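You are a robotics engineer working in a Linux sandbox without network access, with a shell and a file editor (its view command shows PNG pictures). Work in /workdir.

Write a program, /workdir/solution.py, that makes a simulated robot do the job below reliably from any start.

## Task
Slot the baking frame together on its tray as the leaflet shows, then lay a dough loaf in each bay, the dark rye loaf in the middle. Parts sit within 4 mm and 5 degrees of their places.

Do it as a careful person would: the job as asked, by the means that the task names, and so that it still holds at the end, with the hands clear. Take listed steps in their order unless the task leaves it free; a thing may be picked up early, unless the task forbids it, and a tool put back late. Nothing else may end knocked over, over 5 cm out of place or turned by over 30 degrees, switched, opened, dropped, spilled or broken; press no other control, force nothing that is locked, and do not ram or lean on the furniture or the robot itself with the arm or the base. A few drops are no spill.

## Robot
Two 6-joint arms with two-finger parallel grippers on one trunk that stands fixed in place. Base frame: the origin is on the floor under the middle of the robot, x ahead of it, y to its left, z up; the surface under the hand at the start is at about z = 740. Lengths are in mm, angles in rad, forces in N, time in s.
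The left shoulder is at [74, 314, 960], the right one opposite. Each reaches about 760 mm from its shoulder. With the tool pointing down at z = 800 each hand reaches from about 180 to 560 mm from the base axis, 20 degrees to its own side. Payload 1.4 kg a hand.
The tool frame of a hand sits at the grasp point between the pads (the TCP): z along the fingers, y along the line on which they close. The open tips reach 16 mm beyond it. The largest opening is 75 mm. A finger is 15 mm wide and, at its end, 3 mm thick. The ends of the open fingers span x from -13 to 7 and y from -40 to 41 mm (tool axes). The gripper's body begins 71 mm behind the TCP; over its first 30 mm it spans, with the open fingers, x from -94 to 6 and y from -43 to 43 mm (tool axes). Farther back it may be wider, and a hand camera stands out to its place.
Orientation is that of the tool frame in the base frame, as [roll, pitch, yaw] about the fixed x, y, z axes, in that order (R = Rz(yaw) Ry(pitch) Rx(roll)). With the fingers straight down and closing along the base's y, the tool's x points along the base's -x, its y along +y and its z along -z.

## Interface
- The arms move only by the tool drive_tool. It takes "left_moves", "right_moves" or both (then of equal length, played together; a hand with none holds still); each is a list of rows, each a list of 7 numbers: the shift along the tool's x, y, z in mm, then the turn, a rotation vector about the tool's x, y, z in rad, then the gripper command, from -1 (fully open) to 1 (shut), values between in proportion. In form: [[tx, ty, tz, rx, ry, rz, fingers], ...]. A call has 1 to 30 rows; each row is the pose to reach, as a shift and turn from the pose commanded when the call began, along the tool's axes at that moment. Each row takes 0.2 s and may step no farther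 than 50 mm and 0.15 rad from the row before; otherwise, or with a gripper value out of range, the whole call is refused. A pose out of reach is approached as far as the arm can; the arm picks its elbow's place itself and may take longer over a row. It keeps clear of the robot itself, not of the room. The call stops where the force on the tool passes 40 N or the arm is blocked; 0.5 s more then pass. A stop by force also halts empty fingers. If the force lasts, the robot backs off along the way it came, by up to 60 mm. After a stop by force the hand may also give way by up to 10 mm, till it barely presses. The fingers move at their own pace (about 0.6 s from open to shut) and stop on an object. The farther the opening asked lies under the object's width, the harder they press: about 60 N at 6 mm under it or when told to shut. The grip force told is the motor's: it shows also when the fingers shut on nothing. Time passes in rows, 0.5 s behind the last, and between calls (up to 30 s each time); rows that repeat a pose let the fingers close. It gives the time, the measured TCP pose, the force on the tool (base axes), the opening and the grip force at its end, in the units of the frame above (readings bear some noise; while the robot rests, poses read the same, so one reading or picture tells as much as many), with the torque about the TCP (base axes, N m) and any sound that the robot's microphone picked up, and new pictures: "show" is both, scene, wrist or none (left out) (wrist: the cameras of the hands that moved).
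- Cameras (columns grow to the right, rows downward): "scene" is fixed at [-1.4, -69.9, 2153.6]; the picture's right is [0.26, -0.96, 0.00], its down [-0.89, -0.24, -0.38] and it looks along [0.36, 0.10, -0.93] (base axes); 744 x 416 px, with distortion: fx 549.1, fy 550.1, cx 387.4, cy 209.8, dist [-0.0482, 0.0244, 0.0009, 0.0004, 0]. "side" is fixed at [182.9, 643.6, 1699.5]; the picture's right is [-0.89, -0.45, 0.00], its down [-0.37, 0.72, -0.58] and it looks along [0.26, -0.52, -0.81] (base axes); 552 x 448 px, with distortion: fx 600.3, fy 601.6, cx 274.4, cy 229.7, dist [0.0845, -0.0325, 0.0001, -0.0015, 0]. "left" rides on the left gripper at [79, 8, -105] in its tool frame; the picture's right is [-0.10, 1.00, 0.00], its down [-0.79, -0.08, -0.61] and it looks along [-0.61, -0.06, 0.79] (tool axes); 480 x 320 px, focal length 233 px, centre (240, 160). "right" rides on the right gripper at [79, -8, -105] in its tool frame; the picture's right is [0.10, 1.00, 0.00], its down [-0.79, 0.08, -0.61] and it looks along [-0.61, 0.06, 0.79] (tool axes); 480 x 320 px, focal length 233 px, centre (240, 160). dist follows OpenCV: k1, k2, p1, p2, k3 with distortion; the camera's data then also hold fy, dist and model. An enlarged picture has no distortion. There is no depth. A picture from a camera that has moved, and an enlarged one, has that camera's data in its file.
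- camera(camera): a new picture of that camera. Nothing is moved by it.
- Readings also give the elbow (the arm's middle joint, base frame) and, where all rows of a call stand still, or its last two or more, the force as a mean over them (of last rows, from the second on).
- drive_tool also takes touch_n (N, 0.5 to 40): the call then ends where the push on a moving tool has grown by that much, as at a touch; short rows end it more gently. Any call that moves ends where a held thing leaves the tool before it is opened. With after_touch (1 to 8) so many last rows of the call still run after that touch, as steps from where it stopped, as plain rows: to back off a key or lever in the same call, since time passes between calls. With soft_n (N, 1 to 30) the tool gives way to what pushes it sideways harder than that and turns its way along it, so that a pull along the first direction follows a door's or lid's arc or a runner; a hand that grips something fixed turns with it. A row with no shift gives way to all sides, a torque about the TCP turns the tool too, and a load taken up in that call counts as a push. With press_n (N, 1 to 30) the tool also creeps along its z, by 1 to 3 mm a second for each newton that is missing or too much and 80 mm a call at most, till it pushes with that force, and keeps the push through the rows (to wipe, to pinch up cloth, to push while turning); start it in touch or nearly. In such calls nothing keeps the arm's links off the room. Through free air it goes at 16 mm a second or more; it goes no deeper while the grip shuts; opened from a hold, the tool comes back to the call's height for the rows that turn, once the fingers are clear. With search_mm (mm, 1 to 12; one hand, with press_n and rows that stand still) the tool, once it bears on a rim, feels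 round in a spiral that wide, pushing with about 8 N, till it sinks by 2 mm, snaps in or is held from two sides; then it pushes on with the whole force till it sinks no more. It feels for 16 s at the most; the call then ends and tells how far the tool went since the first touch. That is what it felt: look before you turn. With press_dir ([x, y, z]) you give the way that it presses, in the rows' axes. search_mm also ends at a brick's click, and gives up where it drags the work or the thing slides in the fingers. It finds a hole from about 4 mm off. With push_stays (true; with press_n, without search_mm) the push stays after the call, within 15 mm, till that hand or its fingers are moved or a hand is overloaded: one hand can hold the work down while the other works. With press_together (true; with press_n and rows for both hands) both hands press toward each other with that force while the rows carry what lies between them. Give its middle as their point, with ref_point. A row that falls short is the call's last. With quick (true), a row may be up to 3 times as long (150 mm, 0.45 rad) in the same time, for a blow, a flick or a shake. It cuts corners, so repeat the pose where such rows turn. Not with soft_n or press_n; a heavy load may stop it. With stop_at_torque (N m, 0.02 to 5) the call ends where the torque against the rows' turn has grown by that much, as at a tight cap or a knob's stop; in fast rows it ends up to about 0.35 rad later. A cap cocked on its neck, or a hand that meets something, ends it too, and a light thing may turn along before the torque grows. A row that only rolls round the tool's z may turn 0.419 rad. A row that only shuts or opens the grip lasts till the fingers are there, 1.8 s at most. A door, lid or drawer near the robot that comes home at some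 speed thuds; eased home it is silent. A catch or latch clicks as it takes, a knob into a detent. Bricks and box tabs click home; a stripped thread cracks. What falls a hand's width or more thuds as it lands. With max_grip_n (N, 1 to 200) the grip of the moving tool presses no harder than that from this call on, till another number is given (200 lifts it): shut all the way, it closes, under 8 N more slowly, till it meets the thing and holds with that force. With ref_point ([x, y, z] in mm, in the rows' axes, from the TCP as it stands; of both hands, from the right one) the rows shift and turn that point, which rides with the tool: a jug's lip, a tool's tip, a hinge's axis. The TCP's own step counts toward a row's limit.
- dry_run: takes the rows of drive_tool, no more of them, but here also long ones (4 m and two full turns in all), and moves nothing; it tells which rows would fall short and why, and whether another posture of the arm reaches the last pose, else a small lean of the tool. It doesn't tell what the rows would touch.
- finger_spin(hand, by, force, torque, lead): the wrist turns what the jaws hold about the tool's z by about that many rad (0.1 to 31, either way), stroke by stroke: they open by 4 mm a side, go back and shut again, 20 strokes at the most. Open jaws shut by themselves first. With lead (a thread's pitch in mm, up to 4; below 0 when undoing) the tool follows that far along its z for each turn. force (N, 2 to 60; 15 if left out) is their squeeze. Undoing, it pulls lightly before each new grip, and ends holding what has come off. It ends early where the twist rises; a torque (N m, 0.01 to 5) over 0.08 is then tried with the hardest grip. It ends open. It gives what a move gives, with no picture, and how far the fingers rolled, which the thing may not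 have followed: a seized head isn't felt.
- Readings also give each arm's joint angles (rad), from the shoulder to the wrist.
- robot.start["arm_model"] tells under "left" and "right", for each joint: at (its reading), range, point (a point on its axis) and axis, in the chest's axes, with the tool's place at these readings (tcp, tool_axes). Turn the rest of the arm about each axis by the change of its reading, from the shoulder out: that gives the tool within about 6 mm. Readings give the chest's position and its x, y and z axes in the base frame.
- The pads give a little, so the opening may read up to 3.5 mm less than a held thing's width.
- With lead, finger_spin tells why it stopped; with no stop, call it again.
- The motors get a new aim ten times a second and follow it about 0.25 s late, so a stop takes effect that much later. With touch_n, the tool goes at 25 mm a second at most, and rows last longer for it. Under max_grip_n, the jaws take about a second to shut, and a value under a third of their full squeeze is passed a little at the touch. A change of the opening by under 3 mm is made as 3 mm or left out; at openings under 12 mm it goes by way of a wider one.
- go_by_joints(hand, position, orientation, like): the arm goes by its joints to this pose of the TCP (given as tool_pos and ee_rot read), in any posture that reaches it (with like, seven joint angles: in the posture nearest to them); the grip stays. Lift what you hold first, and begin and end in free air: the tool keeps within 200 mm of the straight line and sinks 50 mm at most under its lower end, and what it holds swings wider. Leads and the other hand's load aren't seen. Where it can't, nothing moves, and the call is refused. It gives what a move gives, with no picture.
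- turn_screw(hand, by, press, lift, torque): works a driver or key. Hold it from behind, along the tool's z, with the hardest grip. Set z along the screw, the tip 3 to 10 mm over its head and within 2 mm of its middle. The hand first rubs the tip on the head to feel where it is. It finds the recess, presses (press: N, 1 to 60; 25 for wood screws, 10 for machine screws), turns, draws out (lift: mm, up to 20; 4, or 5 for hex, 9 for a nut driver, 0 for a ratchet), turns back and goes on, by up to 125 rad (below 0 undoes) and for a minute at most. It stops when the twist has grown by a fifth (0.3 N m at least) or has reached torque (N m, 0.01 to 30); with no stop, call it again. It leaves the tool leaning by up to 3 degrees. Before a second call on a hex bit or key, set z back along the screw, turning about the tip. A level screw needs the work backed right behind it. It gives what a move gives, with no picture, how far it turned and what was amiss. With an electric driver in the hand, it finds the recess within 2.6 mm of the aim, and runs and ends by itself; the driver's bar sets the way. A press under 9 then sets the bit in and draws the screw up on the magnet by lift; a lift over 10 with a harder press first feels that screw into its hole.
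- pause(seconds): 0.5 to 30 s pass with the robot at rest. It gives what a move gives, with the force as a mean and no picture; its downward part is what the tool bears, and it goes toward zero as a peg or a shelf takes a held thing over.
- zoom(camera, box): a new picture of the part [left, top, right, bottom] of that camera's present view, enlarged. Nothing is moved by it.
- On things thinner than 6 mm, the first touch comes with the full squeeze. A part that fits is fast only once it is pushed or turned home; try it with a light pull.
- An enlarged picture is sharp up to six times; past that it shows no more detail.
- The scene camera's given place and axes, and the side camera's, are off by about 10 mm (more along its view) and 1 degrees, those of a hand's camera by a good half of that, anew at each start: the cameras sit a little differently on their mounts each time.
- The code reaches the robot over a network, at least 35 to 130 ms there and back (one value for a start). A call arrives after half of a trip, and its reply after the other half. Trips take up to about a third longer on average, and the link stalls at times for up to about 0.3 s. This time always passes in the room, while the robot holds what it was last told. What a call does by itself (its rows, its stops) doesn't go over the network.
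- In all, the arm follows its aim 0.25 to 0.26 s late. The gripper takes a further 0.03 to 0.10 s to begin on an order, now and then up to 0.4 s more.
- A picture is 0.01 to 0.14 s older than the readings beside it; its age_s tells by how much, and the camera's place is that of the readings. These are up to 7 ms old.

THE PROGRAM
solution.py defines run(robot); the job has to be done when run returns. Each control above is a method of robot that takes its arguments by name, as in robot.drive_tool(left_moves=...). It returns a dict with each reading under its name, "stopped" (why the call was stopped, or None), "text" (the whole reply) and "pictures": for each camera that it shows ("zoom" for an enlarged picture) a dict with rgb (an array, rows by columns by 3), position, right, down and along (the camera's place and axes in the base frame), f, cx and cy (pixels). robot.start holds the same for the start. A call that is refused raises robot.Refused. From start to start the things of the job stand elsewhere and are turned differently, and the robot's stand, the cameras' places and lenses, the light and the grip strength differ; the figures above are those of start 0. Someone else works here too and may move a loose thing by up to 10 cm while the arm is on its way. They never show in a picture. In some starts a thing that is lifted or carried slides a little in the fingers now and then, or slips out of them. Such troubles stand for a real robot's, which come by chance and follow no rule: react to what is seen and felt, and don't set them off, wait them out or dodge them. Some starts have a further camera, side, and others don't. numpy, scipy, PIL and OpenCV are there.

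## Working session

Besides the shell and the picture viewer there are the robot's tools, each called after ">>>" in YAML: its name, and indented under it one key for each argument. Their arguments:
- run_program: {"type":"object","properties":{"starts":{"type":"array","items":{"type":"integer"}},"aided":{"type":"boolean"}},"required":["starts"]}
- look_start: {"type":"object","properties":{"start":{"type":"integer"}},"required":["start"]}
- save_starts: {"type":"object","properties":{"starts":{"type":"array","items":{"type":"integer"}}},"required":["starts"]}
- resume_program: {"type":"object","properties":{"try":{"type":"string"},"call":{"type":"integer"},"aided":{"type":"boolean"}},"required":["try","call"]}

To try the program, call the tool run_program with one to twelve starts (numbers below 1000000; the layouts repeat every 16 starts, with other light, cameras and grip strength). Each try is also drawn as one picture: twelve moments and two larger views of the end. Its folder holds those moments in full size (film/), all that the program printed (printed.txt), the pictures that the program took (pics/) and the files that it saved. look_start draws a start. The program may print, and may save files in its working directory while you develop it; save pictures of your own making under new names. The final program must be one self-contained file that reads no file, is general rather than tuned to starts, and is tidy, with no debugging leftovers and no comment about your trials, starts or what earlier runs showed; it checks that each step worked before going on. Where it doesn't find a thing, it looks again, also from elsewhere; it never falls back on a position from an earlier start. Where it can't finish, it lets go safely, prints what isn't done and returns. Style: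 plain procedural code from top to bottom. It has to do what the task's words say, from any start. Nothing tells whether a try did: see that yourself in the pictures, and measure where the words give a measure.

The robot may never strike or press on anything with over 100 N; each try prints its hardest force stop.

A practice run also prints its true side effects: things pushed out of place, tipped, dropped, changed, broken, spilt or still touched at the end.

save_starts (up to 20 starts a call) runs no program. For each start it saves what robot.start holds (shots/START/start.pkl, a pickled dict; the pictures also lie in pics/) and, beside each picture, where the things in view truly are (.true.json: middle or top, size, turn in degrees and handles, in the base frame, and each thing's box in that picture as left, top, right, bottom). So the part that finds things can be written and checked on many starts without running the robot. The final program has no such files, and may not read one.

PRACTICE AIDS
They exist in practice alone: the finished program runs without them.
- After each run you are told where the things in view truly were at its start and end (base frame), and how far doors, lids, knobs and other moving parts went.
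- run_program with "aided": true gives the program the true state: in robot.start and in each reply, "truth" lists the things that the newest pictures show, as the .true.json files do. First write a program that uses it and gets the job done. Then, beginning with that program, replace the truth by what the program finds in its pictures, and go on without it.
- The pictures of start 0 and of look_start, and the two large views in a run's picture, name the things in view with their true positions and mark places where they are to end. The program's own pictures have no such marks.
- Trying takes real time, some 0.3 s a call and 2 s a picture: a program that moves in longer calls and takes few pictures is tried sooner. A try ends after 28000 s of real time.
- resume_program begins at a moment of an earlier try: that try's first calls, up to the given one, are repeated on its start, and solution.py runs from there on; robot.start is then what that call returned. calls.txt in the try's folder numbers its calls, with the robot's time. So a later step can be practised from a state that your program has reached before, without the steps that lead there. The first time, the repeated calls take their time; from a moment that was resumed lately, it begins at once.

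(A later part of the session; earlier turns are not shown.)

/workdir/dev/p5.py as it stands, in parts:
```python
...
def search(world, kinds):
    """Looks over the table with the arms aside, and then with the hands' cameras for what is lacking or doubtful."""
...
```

```bash
cd /workdir && grep -E "^(30[5-9]|31[0-9]) " runs/043_start1018/calls.txt; for n in 056 057 058 059; do echo "# $n"; head -3 runs/${n}_start1018/calls.txt | cut -c1-200; tail -2 runs/${n}_start1018/calls.txt; ls runs/${n}_start1018 | head; done; tail -c 1200 runs/058_start1018/printed.txt; echo; tail -n 3 runs/059_start1018/printed.txt | cut -c1-700
```

```text
305 599.5 s camera
306 605.5 s drive_tool
307 605.6 s zoom
308 605.8 s camera
309 608.5 s drive_tool
310 608.5 s camera
311 610.1 s drive_tool
312 613.2 s drive_tool
313 613.3 s camera
314 617.4 s drive_tool
315 621.0 s drive_tool
316 626.2 s drive_tool
317 626.3 s zoom
318 626.4 s camera
319 630.7 s drive_tool
# 056
1 0.9 s go_by_joints
2 6.4 s drive_tool
3 7.2 s go_by_joints
318 629.1 s drive_tool
319 630.7 s pause
calls.txt
film
film.png
printed.txt
solution.py
# 057
1 0.9 s go_by_joints
2 6.4 s drive_tool
3 7.2 s go_by_joints
318 628.7 s drive_tool
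319 630.2 s pause
calls.txt
film
film.png
printed.txt
solution.py
# 058
1 0.9 s go_by_joints
2 6.4 s drive_tool
3 7.2 s go_by_joints
494 1084.4 s drive_tool
495 1086.0 s drive_tool
calls.txt
film
film.png
printed.txt
solution.py
# 059
1 0.9 s go_by_joints
2 6.4 s drive_tool
3 7.2 s go_by_joints
494 987.1 s drive_tool
495 988.7 s drive_tool
calls.txt
film
film.png
printed.txt
solution.py
45.8/3.7/3.4 43.0/6.7/3.4 43.0/6.9/3.4 43.4/6.2/3.6 45.8/3.5/3.2 41.2/9.4/3.9 43.1/6.1/3.4 43.0/6.0/3.4 43.0/6.1/3.4 43.0/6.2/3.4 43.0/6.1/3.4 43.0/6.8/3.6 43.0/6.6/3.6 43.0/6.5/3.4 43.0/6.1/3.5 43.0/6.1/3.4 43.0/6.4/3.4 43.0/6.3/3.4 43.0/6.3/3.6 43.0/6.3/3.4 43.0/6.4/3.6 43.0/6.1/3.6 43.0/6.3/3.4 43.0/6.2/3.5 43.0/6.7/3.6 43.0/6.1/3.6 43.6/5.5/3.6 43.0/6.7/3.4 43.0/6.9/3.4 43.0/5.8/3.4 43.0/6.5/3.4 43.0/6.6/3.5 43.0/6.6/3.5 43.0/6.3/3.4 43.0/6.2/3.6 43.0/6.4/3.6 43.0/6.2/3.4 43.0/6.6/3.6 43.0/6.3/3.6 43.0/6.6/3.4 43.0/6.2/3.4 43.0/6.1/3.4 43.0/6.6/3.4 43.0/6.7/3.4 43.0/6.2/3.4 43.0/5.6/3.6 43.0/6.2/3.4 43.0/6.8/3.4 43.0/6.6/3.4 43.0/6.1/3.4 43.0/6.4/3.4 43.0/6.3/3.4 43.0/6.1/3.4 43.1/6.6/3.6 43.0/6.4/3.6 43.0/6.5/3.6 43.0/6.4/3.4 43.0/6.2/3.4 43.0/5.9/3.4 43.0/6.3/3.4 43.1/6.1/3.6 43.0/6.3/3.4 43.0/5.9/3.5 43.0/5.7/3.4 43.0/6.2/3.6 43.1/6.5/3.6 43.1/6.3/3.4 43.1/6.4/3.4 43.1/6.1/3.4 43.2/6.2/3.4 43.8/5.8/3.2 43.6/6.0/3.6 42.8/6.4/3.5 43.4/2.0/4.1 42.2/13.9/3.9 43.0/6.4/4.0 43.8/5.8/3.7 40.9/10.0/4.1 42.5/6.3/3.4 43.9/4.0/3.7 42.5/5.3/3.6 42.2/5.4/3.6 42.8/5.4/3.4 42.5/5.9/3.4 43.9/4.4/3.6 42.5/5.4/3.6 42.2/5.8/3.4 40.6/8.8/4.2 43.9/4.6/3.6 42.5/6.0/3.6

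A5 41.0 43.6/6.3/3.0 43.7/6.4/2.8 43.1/6.7/3.3 43.4/6.2/3.0 45.8/3.8/3.0 43.0/7.2/3.5 43.4/6.1/3.0 45.8/2.8/2.8
B 43.5 43.2/0.1/3.2!>37.9/7.9/2.2 42.6/2.1/3.0>38.3/7.4/1.2 43.7/1.4/2.6>42.2/2.6/1.2 43.0/1.9/2.8>39.6/5.2/1.6 42.2/2.1/2.8>38.2/7.3/1.4 42.8/2.5/2.8>39.7/5.2/1.6 42.4/2.7/2.7>38.6/6.7/1.5 42.4/3.5/3.0>38.3/7.2/1.2 43.1/1.6/2.8>39.4/5.7/1.7 43.0/2.2/3.0>38.9/6.5/1.4 43.4/1.3/2.7!>40.1/4.3/1.2 42.7/2.0/2.8>38.0/8.6/1.7 43.4/1.0/2.7!>38.5/7.7/1.7 42.2/3.0/3.0>38.4/7.5/1.2 43.0/2.0/3.0>38.4/7.6/1.7 43.0/2.4/2.8>38.2/8.5/2.1 42.8/2.1/2.8>38.4/8.1/1.7 43.7/1.4/2.8!>39.2/6.6/1.2 42.8/1.7/2.8>38.0/8.7/1.8 42.6/2.3/3.0>37.8/9.3/1.7 42.6/2.6/2.8>38.2/8.8/2.2 42.8/2.5/2.7>36.8/2.8/2.0
B 46 45.7/0.9/2.4>40.6/3.5/1.2 44.8/1.4/2.6>40.0/4.5/1.2 45.2/1.3/2.6>38.0/8.1/2.1 45.2/0.7/2.6>38.2/8.4/2.2 45.2/0.6/2.6>40.2/4.2/1.4 46.3/1.1/2.6>41.3/3.3/1.6 45.5/0.8/2.6>41.2/2.7/2.0 45.4/1.0/2.6>40.6/4.1/1.6 44.8/0.2/2.6>39.8/5.1/1.2 45.0/0.6/2.6>40.2/4.2/1.4 45.4/0.9/2.6>40.3/4.8/1.5 45.4/0.5/2.6>40.3/4.6/1.2 46.3/0.0/2.6>39.2/6.0/1.4 45.4/1.0/2.6>40.0/4.5/2.1 45.1/0.3/2.6>38.5/7.7/1.9 45.6/1.0/2.7>40.6/4.0/1.4 45.6/0.7/2.6>40.6/4.1/1.2 44.8/1.1/2.6>41.3/3.6/1.6 45.4/0.7/2.6>37.9/8.4/2.2 45.0/0.1/2.6>40.0/4.9/1.2 45.1/0.6/2.6>40.8/3.8/1.2 44.9/0.7/2.6>40.1/4.7/1.2
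```

```bash
cd /workdir && for n in 056 057; do echo "# $n"; cat runs/${n}_start1018/solution.py | head -20; sed -n '312,322p' runs/${n}_start1018/calls.txt; done
```

```text
# 056
def rows(opening, n):
    return [[0.0]*6+[1-2*opening/75]]*n
def run(robot):
    r = robot.drive_tool(right_moves=rows(70, 5))
    r = robot.drive_tool(right_moves=rows(39.5, 7), max_grip_n=200); print(r["right_grip_width"], r["right_grip_force"])
    r = robot.pause(seconds=1); print(r["right_grip_width"], r["right_grip_force"], r["text"][-300:])
    r = robot.drive_tool(right_moves=rows(70, 5))
    r = robot.pause(seconds=1)
312 613.2 s drive_tool
313 613.3 s camera
314 621.3 s drive_tool
315 623.1 s drive_tool
316 625.3 s drive_tool
317 626.9 s pause
318 629.1 s drive_tool
319 630.7 s pause
# 057
def rows(opening, n):
    return [[0.0]*6+[1-2*opening/75]]*n
def run(robot):
    r = robot.drive_tool(right_moves=rows(70, 5))
    r = robot.drive_tool(right_moves=rows(36, 7), max_grip_n=200); print(r["right_grip_width"], r["right_grip_force"])
    r = robot.pause(seconds=1); print(r["right_grip_width"], r["right_grip_force"])
    r = robot.drive_tool(right_moves=rows(70, 5))
    r = robot.pause(seconds=1)
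312 613.2 s drive_tool
313 613.3 s camera
314 621.3 s drive_tool
315 623.1 s drive_tool
316 625.3 s drive_tool
317 626.9 s pause
318 628.7 s drive_tool
319 630.2 s pause
```

```bash
cd /workdir && for d in runs/04[4-9]_* runs/05[0-5]_*; do echo "$d $(tail -1 $d/calls.txt) | $(wc -l < $d/solution.py) | $(head -c 200 $d/printed.txt | tr '\n' ' ')"; done; tail -1 runs/043_start1018/calls.txt; for d in runs/05[3-5]_*; do cat $d/solution.py | head -12; done
```

```text
runs/044_start1014 519 816.2 s zoom | 2423 | The frame is together and the loaves are in their bays. calls 519 real 763 
runs/044_start1018 437 796.4 s zoom | 2423 | The frame is together and the loaves are in their bays. calls 437 real 692 
runs/045_start1014 60 171.8 s drive_tool | 4 | {'stopped': None, 'time_s': 171.8, 'left_tool_pos': [280.1, 423.3, 911.1], 'left_ee_rot': [-3.093, -0.096, -2.651], 'left_contact_force': [4.7, 2.9, 0.7], 'left_mean force': [5.19, 3.22, 0.24], 'left_
runs/046_start1018 277 551.9 s drive_tool | 3 | {'right_tool_pos': [283.0, -309.8, 842.5], 'right_ee_rot': [3.128, -0.03, 2.267], 'right_contact_force': [4.7, 1.1, -0.1], 'right_grip_width': 69.7, 'right_grip_force': 0.1} 
runs/047_start1018 314 621.3 s drive_tool | 3 | {'right_tool_pos': [480.3, -443.8, 772.4], 'right_ee_rot': [3.128, -0.024, 1.775], 'right_contact_force': [-0.8, 0.0, 3.5], 'right_grip_width': 43.6, 'right_grip_force': 6.1} 
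runs/048_start1018 324 641.6 s drive_tool | 3 | {'right_tool_pos': [367.6, -117.4, 782.6], 'right_ee_rot': [3.115, -0.026, -3.1], 'right_contact_force': [-0.4, -0.3, -1.6], 'right_grip_width': 43.6, 'right_grip_force': 6.0} 
runs/049_start1018 327 644.1 s drive_tool | 3 | {'right_tool_pos': [367.8, -117.8, 782.7], 'right_ee_rot': [3.117, -0.026, -3.098], 'right_contact_force': [0.1, 0.4, -0.8], 'right_grip_width': 55.4, 'right_grip_force': 0.1} 
runs/050_start1018 328 649.5 s drive_tool | 3 | {'right_tool_pos': [368.0, -117.6, 783.2], 'right_ee_rot': [3.119, -0.024, -3.098], 'right_contact_force': [1.6, 0.7, -0.9], 'right_grip_width': 56.0, 'right_grip_force': 0.1} 
runs/051_start1018 330 654.3 s drive_tool | 3 | {'right_tool_pos': [372.5, -118.4, 846.1], 'right_ee_rot': [3.115, -0.019, -3.094], 'right_contact_force': [-0.8, 1.1, -2.9], 'right_grip_width': 56.2, 'right_grip_force': 0.1} 
runs/052_start1018 344 689.2 s zoom | 3 | {'right_tool_pos': [197.4, -550.7, 970.2], 'right_ee_rot': [3.121, 0.014, 2.471], 'right_contact_force': [-2.8, 5.9, -2.6], 'right_grip_width': 75.0, 'right_grip_force': 0.0} 
runs/053_start1018 327 650.8 s drive_tool | 6 | 55.4 0.1 55.9 0.2 None 
runs/054_start1018 324 670.5 s drive_tool | 9 | 43.6 6.6 43.6 6.9 43.6 6.8 69.6 0.0 45.8 3.6 43.0 6.5 43.0 7.1 
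runs/055_start1018 320 633.3 s drive_tool | 8 | 44.2 5.4 44.3 5.4 44.3 5.9 44.3 5.5 
344 685.3 s zoom
def rows(opening, n):
    return [[0.0]*6+[1-2*opening/75]]*n
def run(robot):
    r = robot.drive_tool(right_moves=rows(56, 4)); print(r["right_grip_width"], r["right_grip_force"])
    r = robot.drive_tool(right_moves=(rows(49, 3)+rows(56, 3))*3); print(r["right_grip_width"], r["right_grip_force"], r["stopped"])
    r = robot.drive_tool(right_moves=[[0,0,-5*k,0,0,0,1-2*56/75] for k in range(1,10)])
def rows(opening, n):
    return [[0.0]*6+[1-2*opening/75]]*n
def run(robot):
    for k in range(3):
        r = robot.pause(seconds=10); print(r["right_grip_width"], r["right_grip_force"])
    r = robot.drive_tool(right_moves=rows(70, 5)); print(r["right_grip_width"], r["right_grip_force"])
    for k in range(3):
        r = robot.drive_tool(right_moves=rows(0, 7), max_grip_n=5.0); print(r["right_grip_width"], r["right_grip_force"])
        r = robot.drive_tool(right_moves=rows(70, 5))
def rows(opening, n):
    return [[0.0]*6+[1-2*opening/75]]*n
def run(robot):
    r = robot.drive_tool(right_moves=rows(70, 5))
    r = robot.drive_tool(right_moves=rows(0, 7), max_grip_n=7.5); print(r["right_grip_width"], r["right_grip_force"])
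    for k in range(3):
        r = robot.pause(seconds=1); print(r["right_grip_width"], r["right_grip_force"])
    r = robot.drive_tool(right_moves=rows(70, 5))
```

```bash
cd /workdir && cat runs/078_*/grips.txt | awk '$1=="G"{print $5}' | sort | uniq -c; python - <<'E'
import glob,re,collections
C=collections.Counter()
for f in sorted(glob.glob('/workdir/runs/0[4-7]*_start*/log.txt')):
    if int(f.split('/')[-2][:3]) in (63,64,78,79): continue
    L=[l for l in open(f) if '  look' not in l]
    for i,l in enumerate(L):
        if 'left at' in l and any(re.search(r'z7[45]\d miss',m) for m in L[i-3:i]) and any(re.search('== (white|rye)',m) for m in L[max(0,i-14):i]):
            C['release']+=1
            if 'STOPPED' in L[i-1]: C['release stop']+=1;print(f[-24:],L[i-1][:60])
        if '== nudge' in l:
            C['nudge']+=1
            for m in L[i+1:i+14]:
                if '==' in m: break
                if 'STOPPED' in m: C['nudge stop']+=1
print(C)
rows=[]
for f in sorted(glob.glob('/workdir/runs/062_start*/log.txt')+glob.glob('/workdir/runs/07[13]_start*/log.txt')+glob.glob('/workdir/runs/06[5-9]_start*/log.txt')):
    L=[l for l in open(f) if '  look' not in l];d=None
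    for i,l in enumerate(L):
        if '==' in l: d=l.split('==')[1].strip()
        m=re.search(r' shut \S+ w(\S+) f(\S+)',l)
        if m:
            nxt=' '.join(x for x in L[i+1:i+8]);nxt=nxt.split('==')[0];h=re.search(r'in hand \[(.*?)\|(.*?)\]',nxt)
            rows.append((float(m[2]),float(m[1]),re.search(r'\((.*?)\)',d)[1],'DROP' if 'DROPPED' in nxt else h[2].split()[1] if h else '?'))
for r in sorted(rows): print('%.1f/%.1f %s:%s;'%r,end=' ')
E
```

```text
      2 !!!
      2 !!.
      3 !.!
      8 !..
      3 .!!
     13 .!.
     11 ..!
     12 ...
Counter({'release': 77, 'nudge': 64, 'nudge stop': 52})
2.9/45.6 u9 t32:0.40; 3.3/46.6 u6 t16:0.13; 3.3/47.0 u5 t8:2.31; 3.5/42.6 u3 t-0:0.41; 3.5/45.1 u3 t-0:-1.16; 3.6/45.1 u3 t-0:3.37; 3.6/46.7 u5 t8:-0.60; 3.6/46.8 u8 t24:-1.61; 3.7/45.4 u3 t-0:1.25; 3.8/44.5 u8 t24 l12:-4.99; 3.8/46.3 u5 t8:-0.16; 3.9/42.8 u1 t-0 l30:0.97; 4.0/45.0 u11 t39:-2.45; 4.0/46.0 u8 t24:3.65; 4.1/46.2 u5 t8:-1.29; 4.1/46.2 u5 t8:-1.43; 4.2/44.8 u11 t39:-0.15; 4.2/46.2 u6 t16:0.70; 4.3/45.1 u10 t39 l6:0.62; 4.5/44.5 u-5 t-39:1.59; 4.6/43.5 u11 t39:-0.98; 4.6/44.9 u3 t-0:1.44; 4.7/44.2 u5 t8:0.92; 4.8/44.9 u11 t39:1.71; 4.8/45.2 u5 t8:2.62; 4.9/44.1 u3 t-0:1.71; 4.9/44.8 u-10 t-39:-0.57; 5.0/43.3 u3 t-0:-0.41; 5.0/44.9 u11 t45:2.67; 5.0/45.3 u5 t8:0.29; 5.2/44.8 u11 t45 l6:-5.76; 5.3/43.4 u6 t16:-1.17; 5.3/43.7 u3 t-0:0.36; 5.3/44.2 u3 t-0:-0.34; 5.4/43.8 u3 t-0:-1.42; 5.5/42.0 u1 t0 l-30:0.80; 5.6/43.0 u11 t39:-0.68; 5.6/43.3 u6 t16:2.81; 5.6/43.6 u-5 t-16:-1.54; 5.6/44.5 u11 t45 l-12:6.29; 5.7/43.2 u3 t-0:0.91; 5.7/43.3 u5 t8:0.27; 5.7/43.6 u3 t-0:-0.63; 5.7/43.7 u3 t-0:0.54; 5.7/44.2 u3 t-0:0.97; 5.8/43.3 u3 t-0:-2.66; 5.8/44.2 u3 t-0:0.10; 5.9/44.5 u6 t16:-1.51; 6.0/43.3 u3 t-0:-0.38; 6.0/43.4 u3 t-0:6.69; 6.0/43.6 u-0 t-16:1.92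; 6.0/43.6 u11 t39:-1.28; 6.0/44.0 u6 t16:-3.18; 6.1/43.6 u11 t45:0.63; 6.2/43.6 u3 t-0:1.02; 6.2/44.2 u8 t24:-0.76; 6.2/44.4 u3 t-0:-0.59; 6.3/42.9 u6 t16:1.04; 6.3/43.2 u-0 t-16:4.50; 6.4/42.4 u6 t16:-1.21; 6.4/43.0 u3 t-0:0.59; 6.4/43.0 u6 t16:0.27; 6.4/43.6 u5 t8:0.18; 6.5/42.9 u5 t8:-0.37; 6.5/42.9 u5 t8:0.96; 6.6/43.5 u5 t8:-0.80; 6.6/43.6 u6 t16:-1.12; 6.7/43.2 u3 t-0:0.12; 6.7/43.3 u3 t-0:-0.21; 6.7/43.4 u3 t-0:1.16; 6.9/43.2 u5 t8:0.34; 7.5/43.3 u11 t45:1.62; 7.5/43.3 u6 t16:1.70; 7.7/43.2 u5 t8:1.59; 
```

```bash
cd /workdir; cat dev/p6.py; grep -n "squeeze" dev/p[3-7].py | cut -c1-150
```

```text
# ---------------------------------------------------------------- choosing a grip

BOARD_BITE = 15.0
LOAF_SQUEEZE = 5.0  # N; dough keeps a dent from about 7 N on
LOAF_RELEASE = 56.0
LOAF_TIPS = 9.0  # height of the fingertips on a loaf
LOAF_FALL = 15.0  # the fingers stop short in a bay, and the loaf sinks this much at most
FINGER_WAIST = (6, 0, -17)  # up to here the fingers, open round a loaf, fit into a bay
STANDING = 0.55  # the cosine of the slant beyond which a board counts as fallen
HALF_TURN = upright(0, 0, 0, np.pi)


def gripper_points(width):
    """Points on the edges of the fingers, the palm and the camera, in the tool's axes."""
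    blocks = gripper_blocks(width)[:9]
    edges = np.linspace(blocks[:, :4], blocks[:, 4:], 3).reshape(-1, 3)
    camera = np.linspace(HAND_CAMERA[[0, 1, 4, 5]], HAND_CAMERA[[2, 3, 6, 7]], 5).reshape(-1, 3)
    return np.vstack([edges, camera, np.linspace(blocks[8, 1], blocks[8, 3], 7)])


def board_grip(shift, tilt, lean):
    """The tool in a board's axes before and after the fingers shut; they swing the board into their own plane."""
    height = HEIGHT - BOARD_BITE
    return dict(take=tool_pose(-shift, 0, height * np.cos(lean) + 7 * abs(np.sin(lean)), 0, tilt, lean),
                held=tool_pose(-shift, 0, height, 0, tilt), span=THICK,
                opening=THICK / np.cos(lean) + 31 * abs(np.tan(lean)) + 14)


def loaf_grip(shift, tilt, lean, tips=LOAF_TIPS):
    """The tool in a loaf's axes, with the fingertips just under its belly."""
    height = max(tips, 23 * abs(np.sin(lean))) + 16 * np.cos(tilt) * np.cos(lean)
    back = shift + 12 * np.sin(tilt) - 8 * np.sin(lean) ** 2
    pose = tool_pose(-back, (LOAF_SIZE[2] / 2 - height) * np.tan(lean), height, 0, tilt, lean)
    opening = 60.0 if lean or tilt < -0.5 else 70.0
    return dict(take=pose, held=pose, span=LOAF_SIZE[1], opening=opening, squeeze=LOAF_SQUEEZE)


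def width_share(along):
    """How wide a loaf is that far from its middle, as a share of its width there."""
    return max(0.1, 1 - (abs(along) / 46.5) ** 2.5) ** 0.4


def end_grip(shift, tilt, lean):
    """A light grip near an end of a loaf, and where the tool is on the loaf once that has swung over in the fingers."""
    swung = loaf_grip(-shift, tilt - np.sign(shift) * 35 * DEG, 0, 12)
    return dict(loaf_grip(shift, tilt, lean, 12), held=swung["held"], opening=58.0, squeeze=3.0)


def flat_grip(shift, tilt, lean):
    """The tool over the middle of a fallen board, with a fingertip on either of its long edges."""
    height = 16 * np.cos(tilt) + 7 * abs(np.sin(tilt)) - THICK / 2
    pose = tool_pose(-shift - 12 * np.sin(tilt), 0, height, 0, tilt, lean)
    return dict(take=pose, held=pose, span=HEIGHT, opening=68.0)


def tooth_grip(end, side, heading, tilt, skew):
    """The tool over a fallen board, with one fingertip in its last slot and the other beyond its end."""
    tips = (end, side * (HEIGHT - SLOT_DEPTH) / 2, 1 - THICK / 2)
    take, held = (tool_pose(*tips, heading + angle, tilt) @ frame((-6, 0, -16)) for angle in (skew, 0))
    opening, cost = TOOTH + 8.5, 4 + 6 * tilt + 20 * abs(skew)
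    return dict(take=take, held=held, span=TOOTH, opening=opening, points=gripper_points(opening), cost=cost)


def stacked(grips):
    return {key: np.array([grip[key] for grip in grips]) for key in grips[0]}


def grip_table(make_grip, shifts, scale, tilts, leans):
    """The ways to take a thing, from either end, and what speaks against each. The first shift is the best."""
    grips = []
    for shift, tilt, lean in itertools.product(shifts, np.array(tilts) * DEG, np.array(leans) * DEG):
        grip = make_grip(shift, tilt, lean)
        grip["points"] = gripper_points(grip["opening"])
        slant = (tilt / 0.35) ** 2 + abs(lean) / 0.07 + 8 * (abs(lean) > 0.7)
        grip["cost"] = ((shift - shifts[0]) / scale) ** 2 + slant
        grips += [grip, dict(grip, take=HALF_TURN @ grip["take"], held=HALF_TURN @ grip["held"])]
    return stacked(grips)


TILTS, LEANS = (0, 8, 16, 24, 32, 39, 45, -8, -16, -24, -32, -39), range(-42, 43, 6)
GRIPS = {"long": grip_table(board_grip, (0, 20, -20, 70, 105), 35, TILTS, LEANS),
         "cross": grip_table(board_grip, (20, 5, -15, -35, 40), 35, TILTS, LEANS),
         **dict.fromkeys(LOAVES, grip_table(loaf_grip, (3, -2), 3, TILTS, LEANS))}
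END_GRIPS = grip_table(end_grip, (22, -22), 99, TILTS, LEANS)
FORKS = grip_table(lambda *how: dict(loaf_grip(*how), opening=OPEN), (3,), 3, (24, 32, 39, 45), range(-18, 19, 6))
FLAT_GRIPS = {"long": grip_table(flat_grip, (-20, 20, -70, 70, 105), 60, TILTS, (0, -6, 6)),
              "cross": grip_table(flat_grip, (-36, 42, -20, 20), 60, TILTS, (0, -6, 6))}


def pick(grips, which):
    return {key: values[which] for key, values in grips.items()}


def leans_far(grips):
    return abs(grips["take"][..., 2, 1]) > 0.25


def stance(thing, slight=0.1):
    """The pose in which a thing is taken. A loaf's roll, and a slight pitch, show too little to go by them."""
    T = thing["T"]
    if not is_loaf(thing):
        return T
    pitch = -np.arcsin(T[2, 0]) * (abs(T[2, 0]) > slight)
    return frame(middle(thing), turn(UP * yaw_of(T)) @ turn((0, pitch, 0))) @ frame(-UP * LOAF_SIZE[2] / 2)


def pose_costs(world, arm, thing, poses, points, least_room=0.07, lift=30):
    """What speaks against each tool pose: little room for the joints, there or that much higher, and things near."""
    read = inverse(stand(arm)) @ poses
    room = np.minimum(solve_angles(arm, read)[1], solve_angles(arm, raised(read, lift))[1] + 0.02)
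    costs = np.where(room > least_room, 4 * ramp(room, 0.25, 0.07) ** 2, np.inf)
    which = np.flatnonzero(room > least_room)
    poses, points = poses[which], np.broadcast_to(points, (len(poses),) + points.shape[-2:])[which]
    cloud = points @ poses[:, :3, :3].swapaxes(1, 2) + poses[:, None, :3, 3]
    back = poses[:, None, :3, 2] / poses[:, None, 2:3, 2]
    heights = cloud[..., 2] - floor_at(world, cloud) + 7 * (points[..., 2] > 10)
    gaps = [np.maximum(heights, np.where(is_loaf(thing) & (points[..., 2] > 0), -2, -np.inf))]
    gaps += [np.linalg.norm((cloud + 30 * back - foot(arm))[..., :2], axis=-1) - 75]
    gaps += [distance_to(t, cloud) for t in others_than(world, thing)
             if t["kind"] != "tray" and distance_to(t, poses[:, :3, 3]).min(initial=999) < 160]
    gap = np.min(gaps, (0, 2), initial=99)
    costs[which] += np.where(gap > -3, 3 * (np.maximum(0, 7 - gap) / 5) ** 2, np.inf)
    gap = np.min([distance_to(beam(arm), cloud + height * back) for height in (0, 25, 50)], (0, 2), initial=99)
    costs[which] += np.where(gap > 11, 25 * ramp(gap, 25, 11), np.inf)
    return costs


def swing_cost(thing, start, goal):
    return (np.linalg.norm(step_between(start, goal)[3:]) * thing["shape"]["size"][0] / 250) ** 2


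def grips_for(thing, snug):
    """A snug goal leaves the fingers just their own room, so the tool may not lean there, nor tilt far."""
    grips = GRIPS[thing["kind"]]
    tilt, lean = -np.arcsin(grips["take"][:, 2, :2].T) / DEG
    plain = (abs(tilt) < 25) & (abs(lean) < 1) & (tilt > (-9 if is_loaf(thing) else -25))
    return pick(grips, plain) if snug else grips


def ways_to_take(world, thing, start, grips):
    """For each hand, the best grips by which it can take the thing at start. Those like one that failed cost more."""
    poses, ways = start @ grips["take"], []
    for arm in world["arms"]:
        costs = grips["cost"] + pose_costs(world, arm, thing, poses, grips["points"])
        for pose in arm["failed"]:
            costs += 7 * np.exp(-np.sum(((poses - pose) / (0.35, 0.35, 0.35, 40)) ** 2, (1, 2)))
        which = np.argsort(costs)[:min(120, np.isfinite(costs).sum())]
        if len(which):
            ways.append((arm, dict(pick(grips, which), cost=costs[which])))
    return ways


def plan_move(world, thing, start, goal, snug=False, ways=None):
    """The cheapest way for one hand to take the thing at start and put it at goal; its cost is infinite without one."""
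    opened = gripper_points(20 if snug else thing["shape"]["size"][1] + 12)
    best = dict(cost=np.inf)
    for arm, grips in ways_to_take(world, thing, start, grips_for(thing, snug)) if ways is None else ways:
        for end in (np.eye(4), HALF_TURN):
            costs = pose_costs(world, arm, thing, raised(goal, 3) @ end @ grips["held"], opened, lift=62)
            costs += grips["cost"] + swing_cost(thing, start, goal @ end)
            if goal[2, 3] > FRAME_TOP - 5:
                costs += np.where(abs(grips["held"][:, 2, 1]) < 0.01, 12, np.inf)
            if costs.min() < best["cost"]:
                best = dict(pick(grips, costs.argmin()), arm=arm, thing=thing, end=end, cost=costs.min())
    return best


def plan_direct(world, things, goal, snug):
    return min((plan_move(world, thing, stance(thing), goal, snug) for thing in things), key=lambda p: p["cost"])


def free_spots(world, thing, run_out=6):
    """Poses at which the thing can be set down on the table or the plank, within the ground that is known to bear."""
    length, width, _ = thing["shape"]["size"]
    footprint = box(np.linspace(-1, 1, 15) * (length / 2 + run_out), np.linspace(-1, 1, 5) * (width / 2 + 10), (8,))
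    spots = np.array([upright(x, y, 0, k * np.pi / 8) for x, y in GRID[::12, ::12].reshape(-1, 2) for k in range(8)])
    points = footprint @ spots[:, :3, :3].swapaxes(1, 2) + spots[:, None, :3, 3]
    floors = floor_at(world, points)
    spots[:, 2, 3] = floors.max(1)
    points[..., 2] += floors
    free = (world["ground"].find_simplex(points[..., :2]) >= 0) & (floors == floors[:, :1])
    for other in others_than(world, thing):
        free &= distance_to(other, points) > 6
    return list(np.random.default_rng(0).permutation(spots[free.all(1)])[:400])


def crossings(world):
    """Poses at which a loaf can rest for a moment on the frame, where two of its boards cross."""
    return [place_on_tray(world, "long", 0.93 * y) @ upright(0.97 * x, 0, HEIGHT, yaw)
            for y in SLOTS["cross"] for x in SLOTS["long"] for yaw in np.arange(4) * np.pi / 4]


def plan_detour(world, things, goal, snug, further=1):
    """A move of one of the things to a spot from which it can go on to the goal with a new grip or the other hand."""
    spots = free_spots(world, things[0]) + (crossings(world) if snug else [])
    plain = grips_for(things[0], True)
    onward = [plan_move(world, things[0], spot, goal, snug, ways_to_take(world, things[0], spot, plain))["cost"]
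              for spot in spots]
    best = dict(cost=np.inf)
    for thing in things:
        ways = ways_to_take(world, thing, stance(thing), grips_for(thing, False))
        least = min([grips["cost"][0] for _, grips in ways], default=np.inf)
        for k in np.argsort(onward):
            if least + onward[k] < best["cost"] - 1:
                plan = plan_move(world, thing, stance(thing), spots[k], ways=ways)
                plan["cost"] += onward[k] + np.linalg.norm((spots[k] - thing["T"])[:3, 3]) / 150
                best = min(best, dict(plan, spot=spots[k]), key=lambda p: p["cost"])
    if best["cost"] == np.inf and further and min(onward, default=np.inf) < np.inf:
        return plan_detour(world, things, spots[np.argmin(onward)], False, further - 1)
    return best


def plan_aside(world, loaf, grips, run_out):
    """How a hand can take a loaf by one of these grips, and the free strip on which it can lay it down."""
    ways = ways_to_take(world, loaf, stance(loaf), grips)
    best = dict(cost=np.inf)
    for spot in free_spots(world, loaf, run_out):
        plan = plan_move(world, loaf, stance(loaf), spot, ways=ways)
        plan["cost"] += np.linalg.norm(spot[:3, 3] - middle(loaf)) / 80
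        best = min(best, dict(plan, spot=spot), key=lambda p: p["cost"])
    return best


def plan_swivel(world, arm, loaf):
    """The steps by which open fingers, set askew round a loaf, turn it on the spot till it points at the arm."""
    lying, outward = stance(loaf), middle(loaf) - foot(arm)
    off = (np.arctan2(outward[1], outward[0]) - yaw_of(lying) + np.pi / 2) % np.pi - np.pi / 2
    steps = []
    for angle in np.sign(off) * np.arange(30 * DEG, abs(off) + 30 * DEG, 15 * DEG):
        poses = upright(*lying[:3, 3], yaw_of(lying) + angle) @ FORKS["take"]
        costs = FORKS["cost"] + pose_costs(world, arm, loaf, poses, FORKS["points"], 0.05)
        if costs.min() == np.inf:
            break
        steps.append(dict(pick(dict(FORKS, take=inverse(lying) @ poses), costs.argmin()), arm=arm, thing=loaf))
        steps[-1]["note"] = desc(dict(pick(FORKS, costs.argmin()), arm=arm, cost=costs.min()))  #DEV
    return steps


def bay_grips(loaf):
    """The shallow grips for which a bay leaves room."""
    tips = FRAME_TOP - 33 - stance(loaf)[2, 3]
    return grip_table(lambda *how: dict(loaf_grip(*how, tips), opening=LOAF_RELEASE), (0,), 3, (0, 8, 16, -8), (0,))


def takeover_costs(world, taker, board, poses, givers, homes, least_room):
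    """What speaks against each plain grip on a board in the air: by the giver's pose on it, by its pose, by grip.

    The grip also has to serve for setting the board down, on one of its homes or on a free spot.
    """
    grips = grips_for(board, True)
    clouds = grips["points"] @ grips["take"][:, :3, :3].swapaxes(1, 2) + grips["take"][:, None, :3, 3]
    gaps = np.array([KDTree(apply(T, gripper_points(HEIGHT + 10))).query(clouds)[0].min(1) for T in givers])
    costs = [pose_costs(world, taker, board, T @ grips["take"], grips["points"], least_room, 70) for T in poses]
    onward = [pose_costs(world, taker, board, spot @ end @ grips["held"], grips["points"], 0.12, 62)
              for spot in homes + free_spots(world, board)[:30] for end in (np.eye(4), HALF_TURN)]
    costs = np.array(costs) + grips["cost"] + np.min(onward + [np.full(len(clouds), 40)], 0)
    return np.where(gaps > 25, 8 * ramp(gaps, 50, 25), np.inf)[:, None] + costs


def is_fallen(thing):
    return not is_loaf(thing) and abs(thing["T"][2, 2]) < STANDING


def fallen_grips(board, face):
    """The ways to take a board that has fallen on that face. Those on its end teeth reach much farther out."""
    kind, flat = board["kind"], FLAT_GRIPS[board["kind"]]
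    side = face if kind == "long" else -face
    teeth = stacked([tooth_grip(end * (LENGTH[kind] - TOOTH), side, *angles) for end in (-0.5, 0.5)
                     for angles in box((-90, 90), range(25, 50, 4), (0, -10, 10)) * DEG])
    grips = {key: np.concatenate([flat[key], teeth[key]]) for key in flat}
    lying = frame(UP * HEIGHT / 2, turn((face * np.pi / 2, 0, 0)))
    return dict(grips, take=lying @ grips["take"], held=lying @ grips["held"])


def plan_handover(world, board, homes):
    """How one hand can take a fallen board and hold it up aslant, so that the other can take it by its upper edge."""
    face = -np.sign(board["T"][2, 1])
    aslant = np.array([upright(x, y, work_top(world) + 60, yaw) @ frame(R=turn((-face * np.pi / 4, 0, 0)))
                       for x, y, yaw in box((340, 400, 460), (0, -90, 90), np.arange(16) * np.pi / 8)])
    best = dict(cost=np.inf)
    for giver, grips in ways_to_take(world, board, board["T"], fallen_grips(board, face)):
        taker, grips = next(arm for arm in world["arms"] if arm is not giver), pick(grips, slice(20))
        poses = aslant[aslant[:, 1, 2] * SIDE[taker["hand"]] > 0.4]
        costs = np.sort(takeover_costs(world, taker, board, poses, grips["held"], homes, 0.15))[..., :3].mean(2)
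        for row, held, points, cost in zip(costs, grips["held"], grips["points"], grips["cost"]):
            row += cost + pose_costs(world, giver, board, poses @ held, points, 0.12, 70)
        if costs.min() < best["cost"]:
            how, where = np.unravel_index(costs.argmin(), costs.shape)
            best = dict(pick(grips, how), arm=giver, taker=taker, thing=board, pose=poses[where], cost=costs.min())
    return best
dev/p3.py:151:               width=start[hand + "_grip_width"], squeeze=0.0, tool=tool, camera=camera, held=None, failed=[],
dev/p4.py:23:    arm.update(angles=angles, width=reply[arm["hand"] + "_grip_width"], squeeze=reply[arm["hand"] + "_grip_force"])
dev/p6.py:37:    return dict(take=pose, held=pose, span=LOAF_SIZE[1], opening=opening, squeeze=LOAF_SQUEEZE)
dev/p6.py:48:    return dict(loaf_grip(shift, tilt, lean, 12), held=swung["held"], opening=58.0, squeeze=3.0)
dev/p7.py:42:    while arm["squeeze"] < force and arm["opening"] > 0.5 * LOAF_SIZE[1]:
dev/p7.py:44:        SAY("tightened %.1f w%.1f f%.1f" % (arm["opening"], arm["width"], arm["squeeze"]))  #DEV
dev/p7.py:91:    """The opening at which fingers in that pose just don't squeeze a loaf."""
dev/p7.py:103:def shut_on_loaf(world, arm, squeeze):
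dev/p7.py:105:    set_fingers(world, arm, opening, max_grip_n=squeeze)
dev/p7.py:110:    SAY("shut %.1f w%.1f f%.1f" % (arm["opening"], arm["width"], arm["squeeze"]))  #DEV
dev/p7.py:111:    tighten(world, arm, squeeze / 2)
dev/p7.py:122:        shut_on_loaf(world, arm, float(plan["squeeze"]))
dev/p7.py:207:    SAY("in hand " + fs(step_between(DEV["held"], thing["T"])) + " w%.1f f%.1f" % (arm["width"], arm["squeeze"]))  #DEV
```

```bash
cd /workdir; wc -l dev/p*.py; cat dev/build.sh
```

```text
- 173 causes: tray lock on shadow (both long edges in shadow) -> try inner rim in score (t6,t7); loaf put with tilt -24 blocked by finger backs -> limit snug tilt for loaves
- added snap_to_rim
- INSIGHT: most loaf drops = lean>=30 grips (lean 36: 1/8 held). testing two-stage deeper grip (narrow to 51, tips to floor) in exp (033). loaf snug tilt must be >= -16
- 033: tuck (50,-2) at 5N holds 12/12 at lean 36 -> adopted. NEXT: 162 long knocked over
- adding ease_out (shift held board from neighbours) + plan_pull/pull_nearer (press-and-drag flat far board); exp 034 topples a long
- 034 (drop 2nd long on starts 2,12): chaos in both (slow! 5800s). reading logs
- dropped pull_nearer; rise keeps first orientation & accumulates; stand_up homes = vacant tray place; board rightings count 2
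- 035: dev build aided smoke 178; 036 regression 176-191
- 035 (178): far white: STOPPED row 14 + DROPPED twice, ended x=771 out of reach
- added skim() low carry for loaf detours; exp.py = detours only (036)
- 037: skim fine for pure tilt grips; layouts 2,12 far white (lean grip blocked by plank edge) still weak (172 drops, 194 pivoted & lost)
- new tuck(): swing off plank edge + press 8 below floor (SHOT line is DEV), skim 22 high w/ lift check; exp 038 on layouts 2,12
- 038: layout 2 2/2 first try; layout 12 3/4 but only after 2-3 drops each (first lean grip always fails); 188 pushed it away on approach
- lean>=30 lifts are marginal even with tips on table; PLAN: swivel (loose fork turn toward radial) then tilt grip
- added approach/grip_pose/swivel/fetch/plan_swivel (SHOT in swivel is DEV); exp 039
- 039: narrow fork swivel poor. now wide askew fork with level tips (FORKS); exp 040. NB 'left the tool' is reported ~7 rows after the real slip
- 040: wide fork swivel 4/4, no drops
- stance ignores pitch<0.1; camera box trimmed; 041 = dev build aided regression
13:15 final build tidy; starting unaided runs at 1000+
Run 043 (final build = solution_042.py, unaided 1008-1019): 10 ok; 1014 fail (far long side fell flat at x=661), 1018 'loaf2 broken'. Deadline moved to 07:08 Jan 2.
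   220 dev/p1.py
   251 dev/p2.py
   183 dev/p3.py
   266 dev/p4.py
   485 dev/p5.py
   292 dev/p6.py
   760 dev/p7.py
    12 dev/pc.py
  2469 total
cd /workdir; if [ "$1" = final ]; then cat dev/p[0-9].py | grep -v '#DEV' > solution.py; else cat dev/p[0-9].py dev/dbg.py > solution.py; fi; [ "$1" = exp ] && cat dev/exp.py >> solution.py; python -c "import solution" && wc -l solution.py
```

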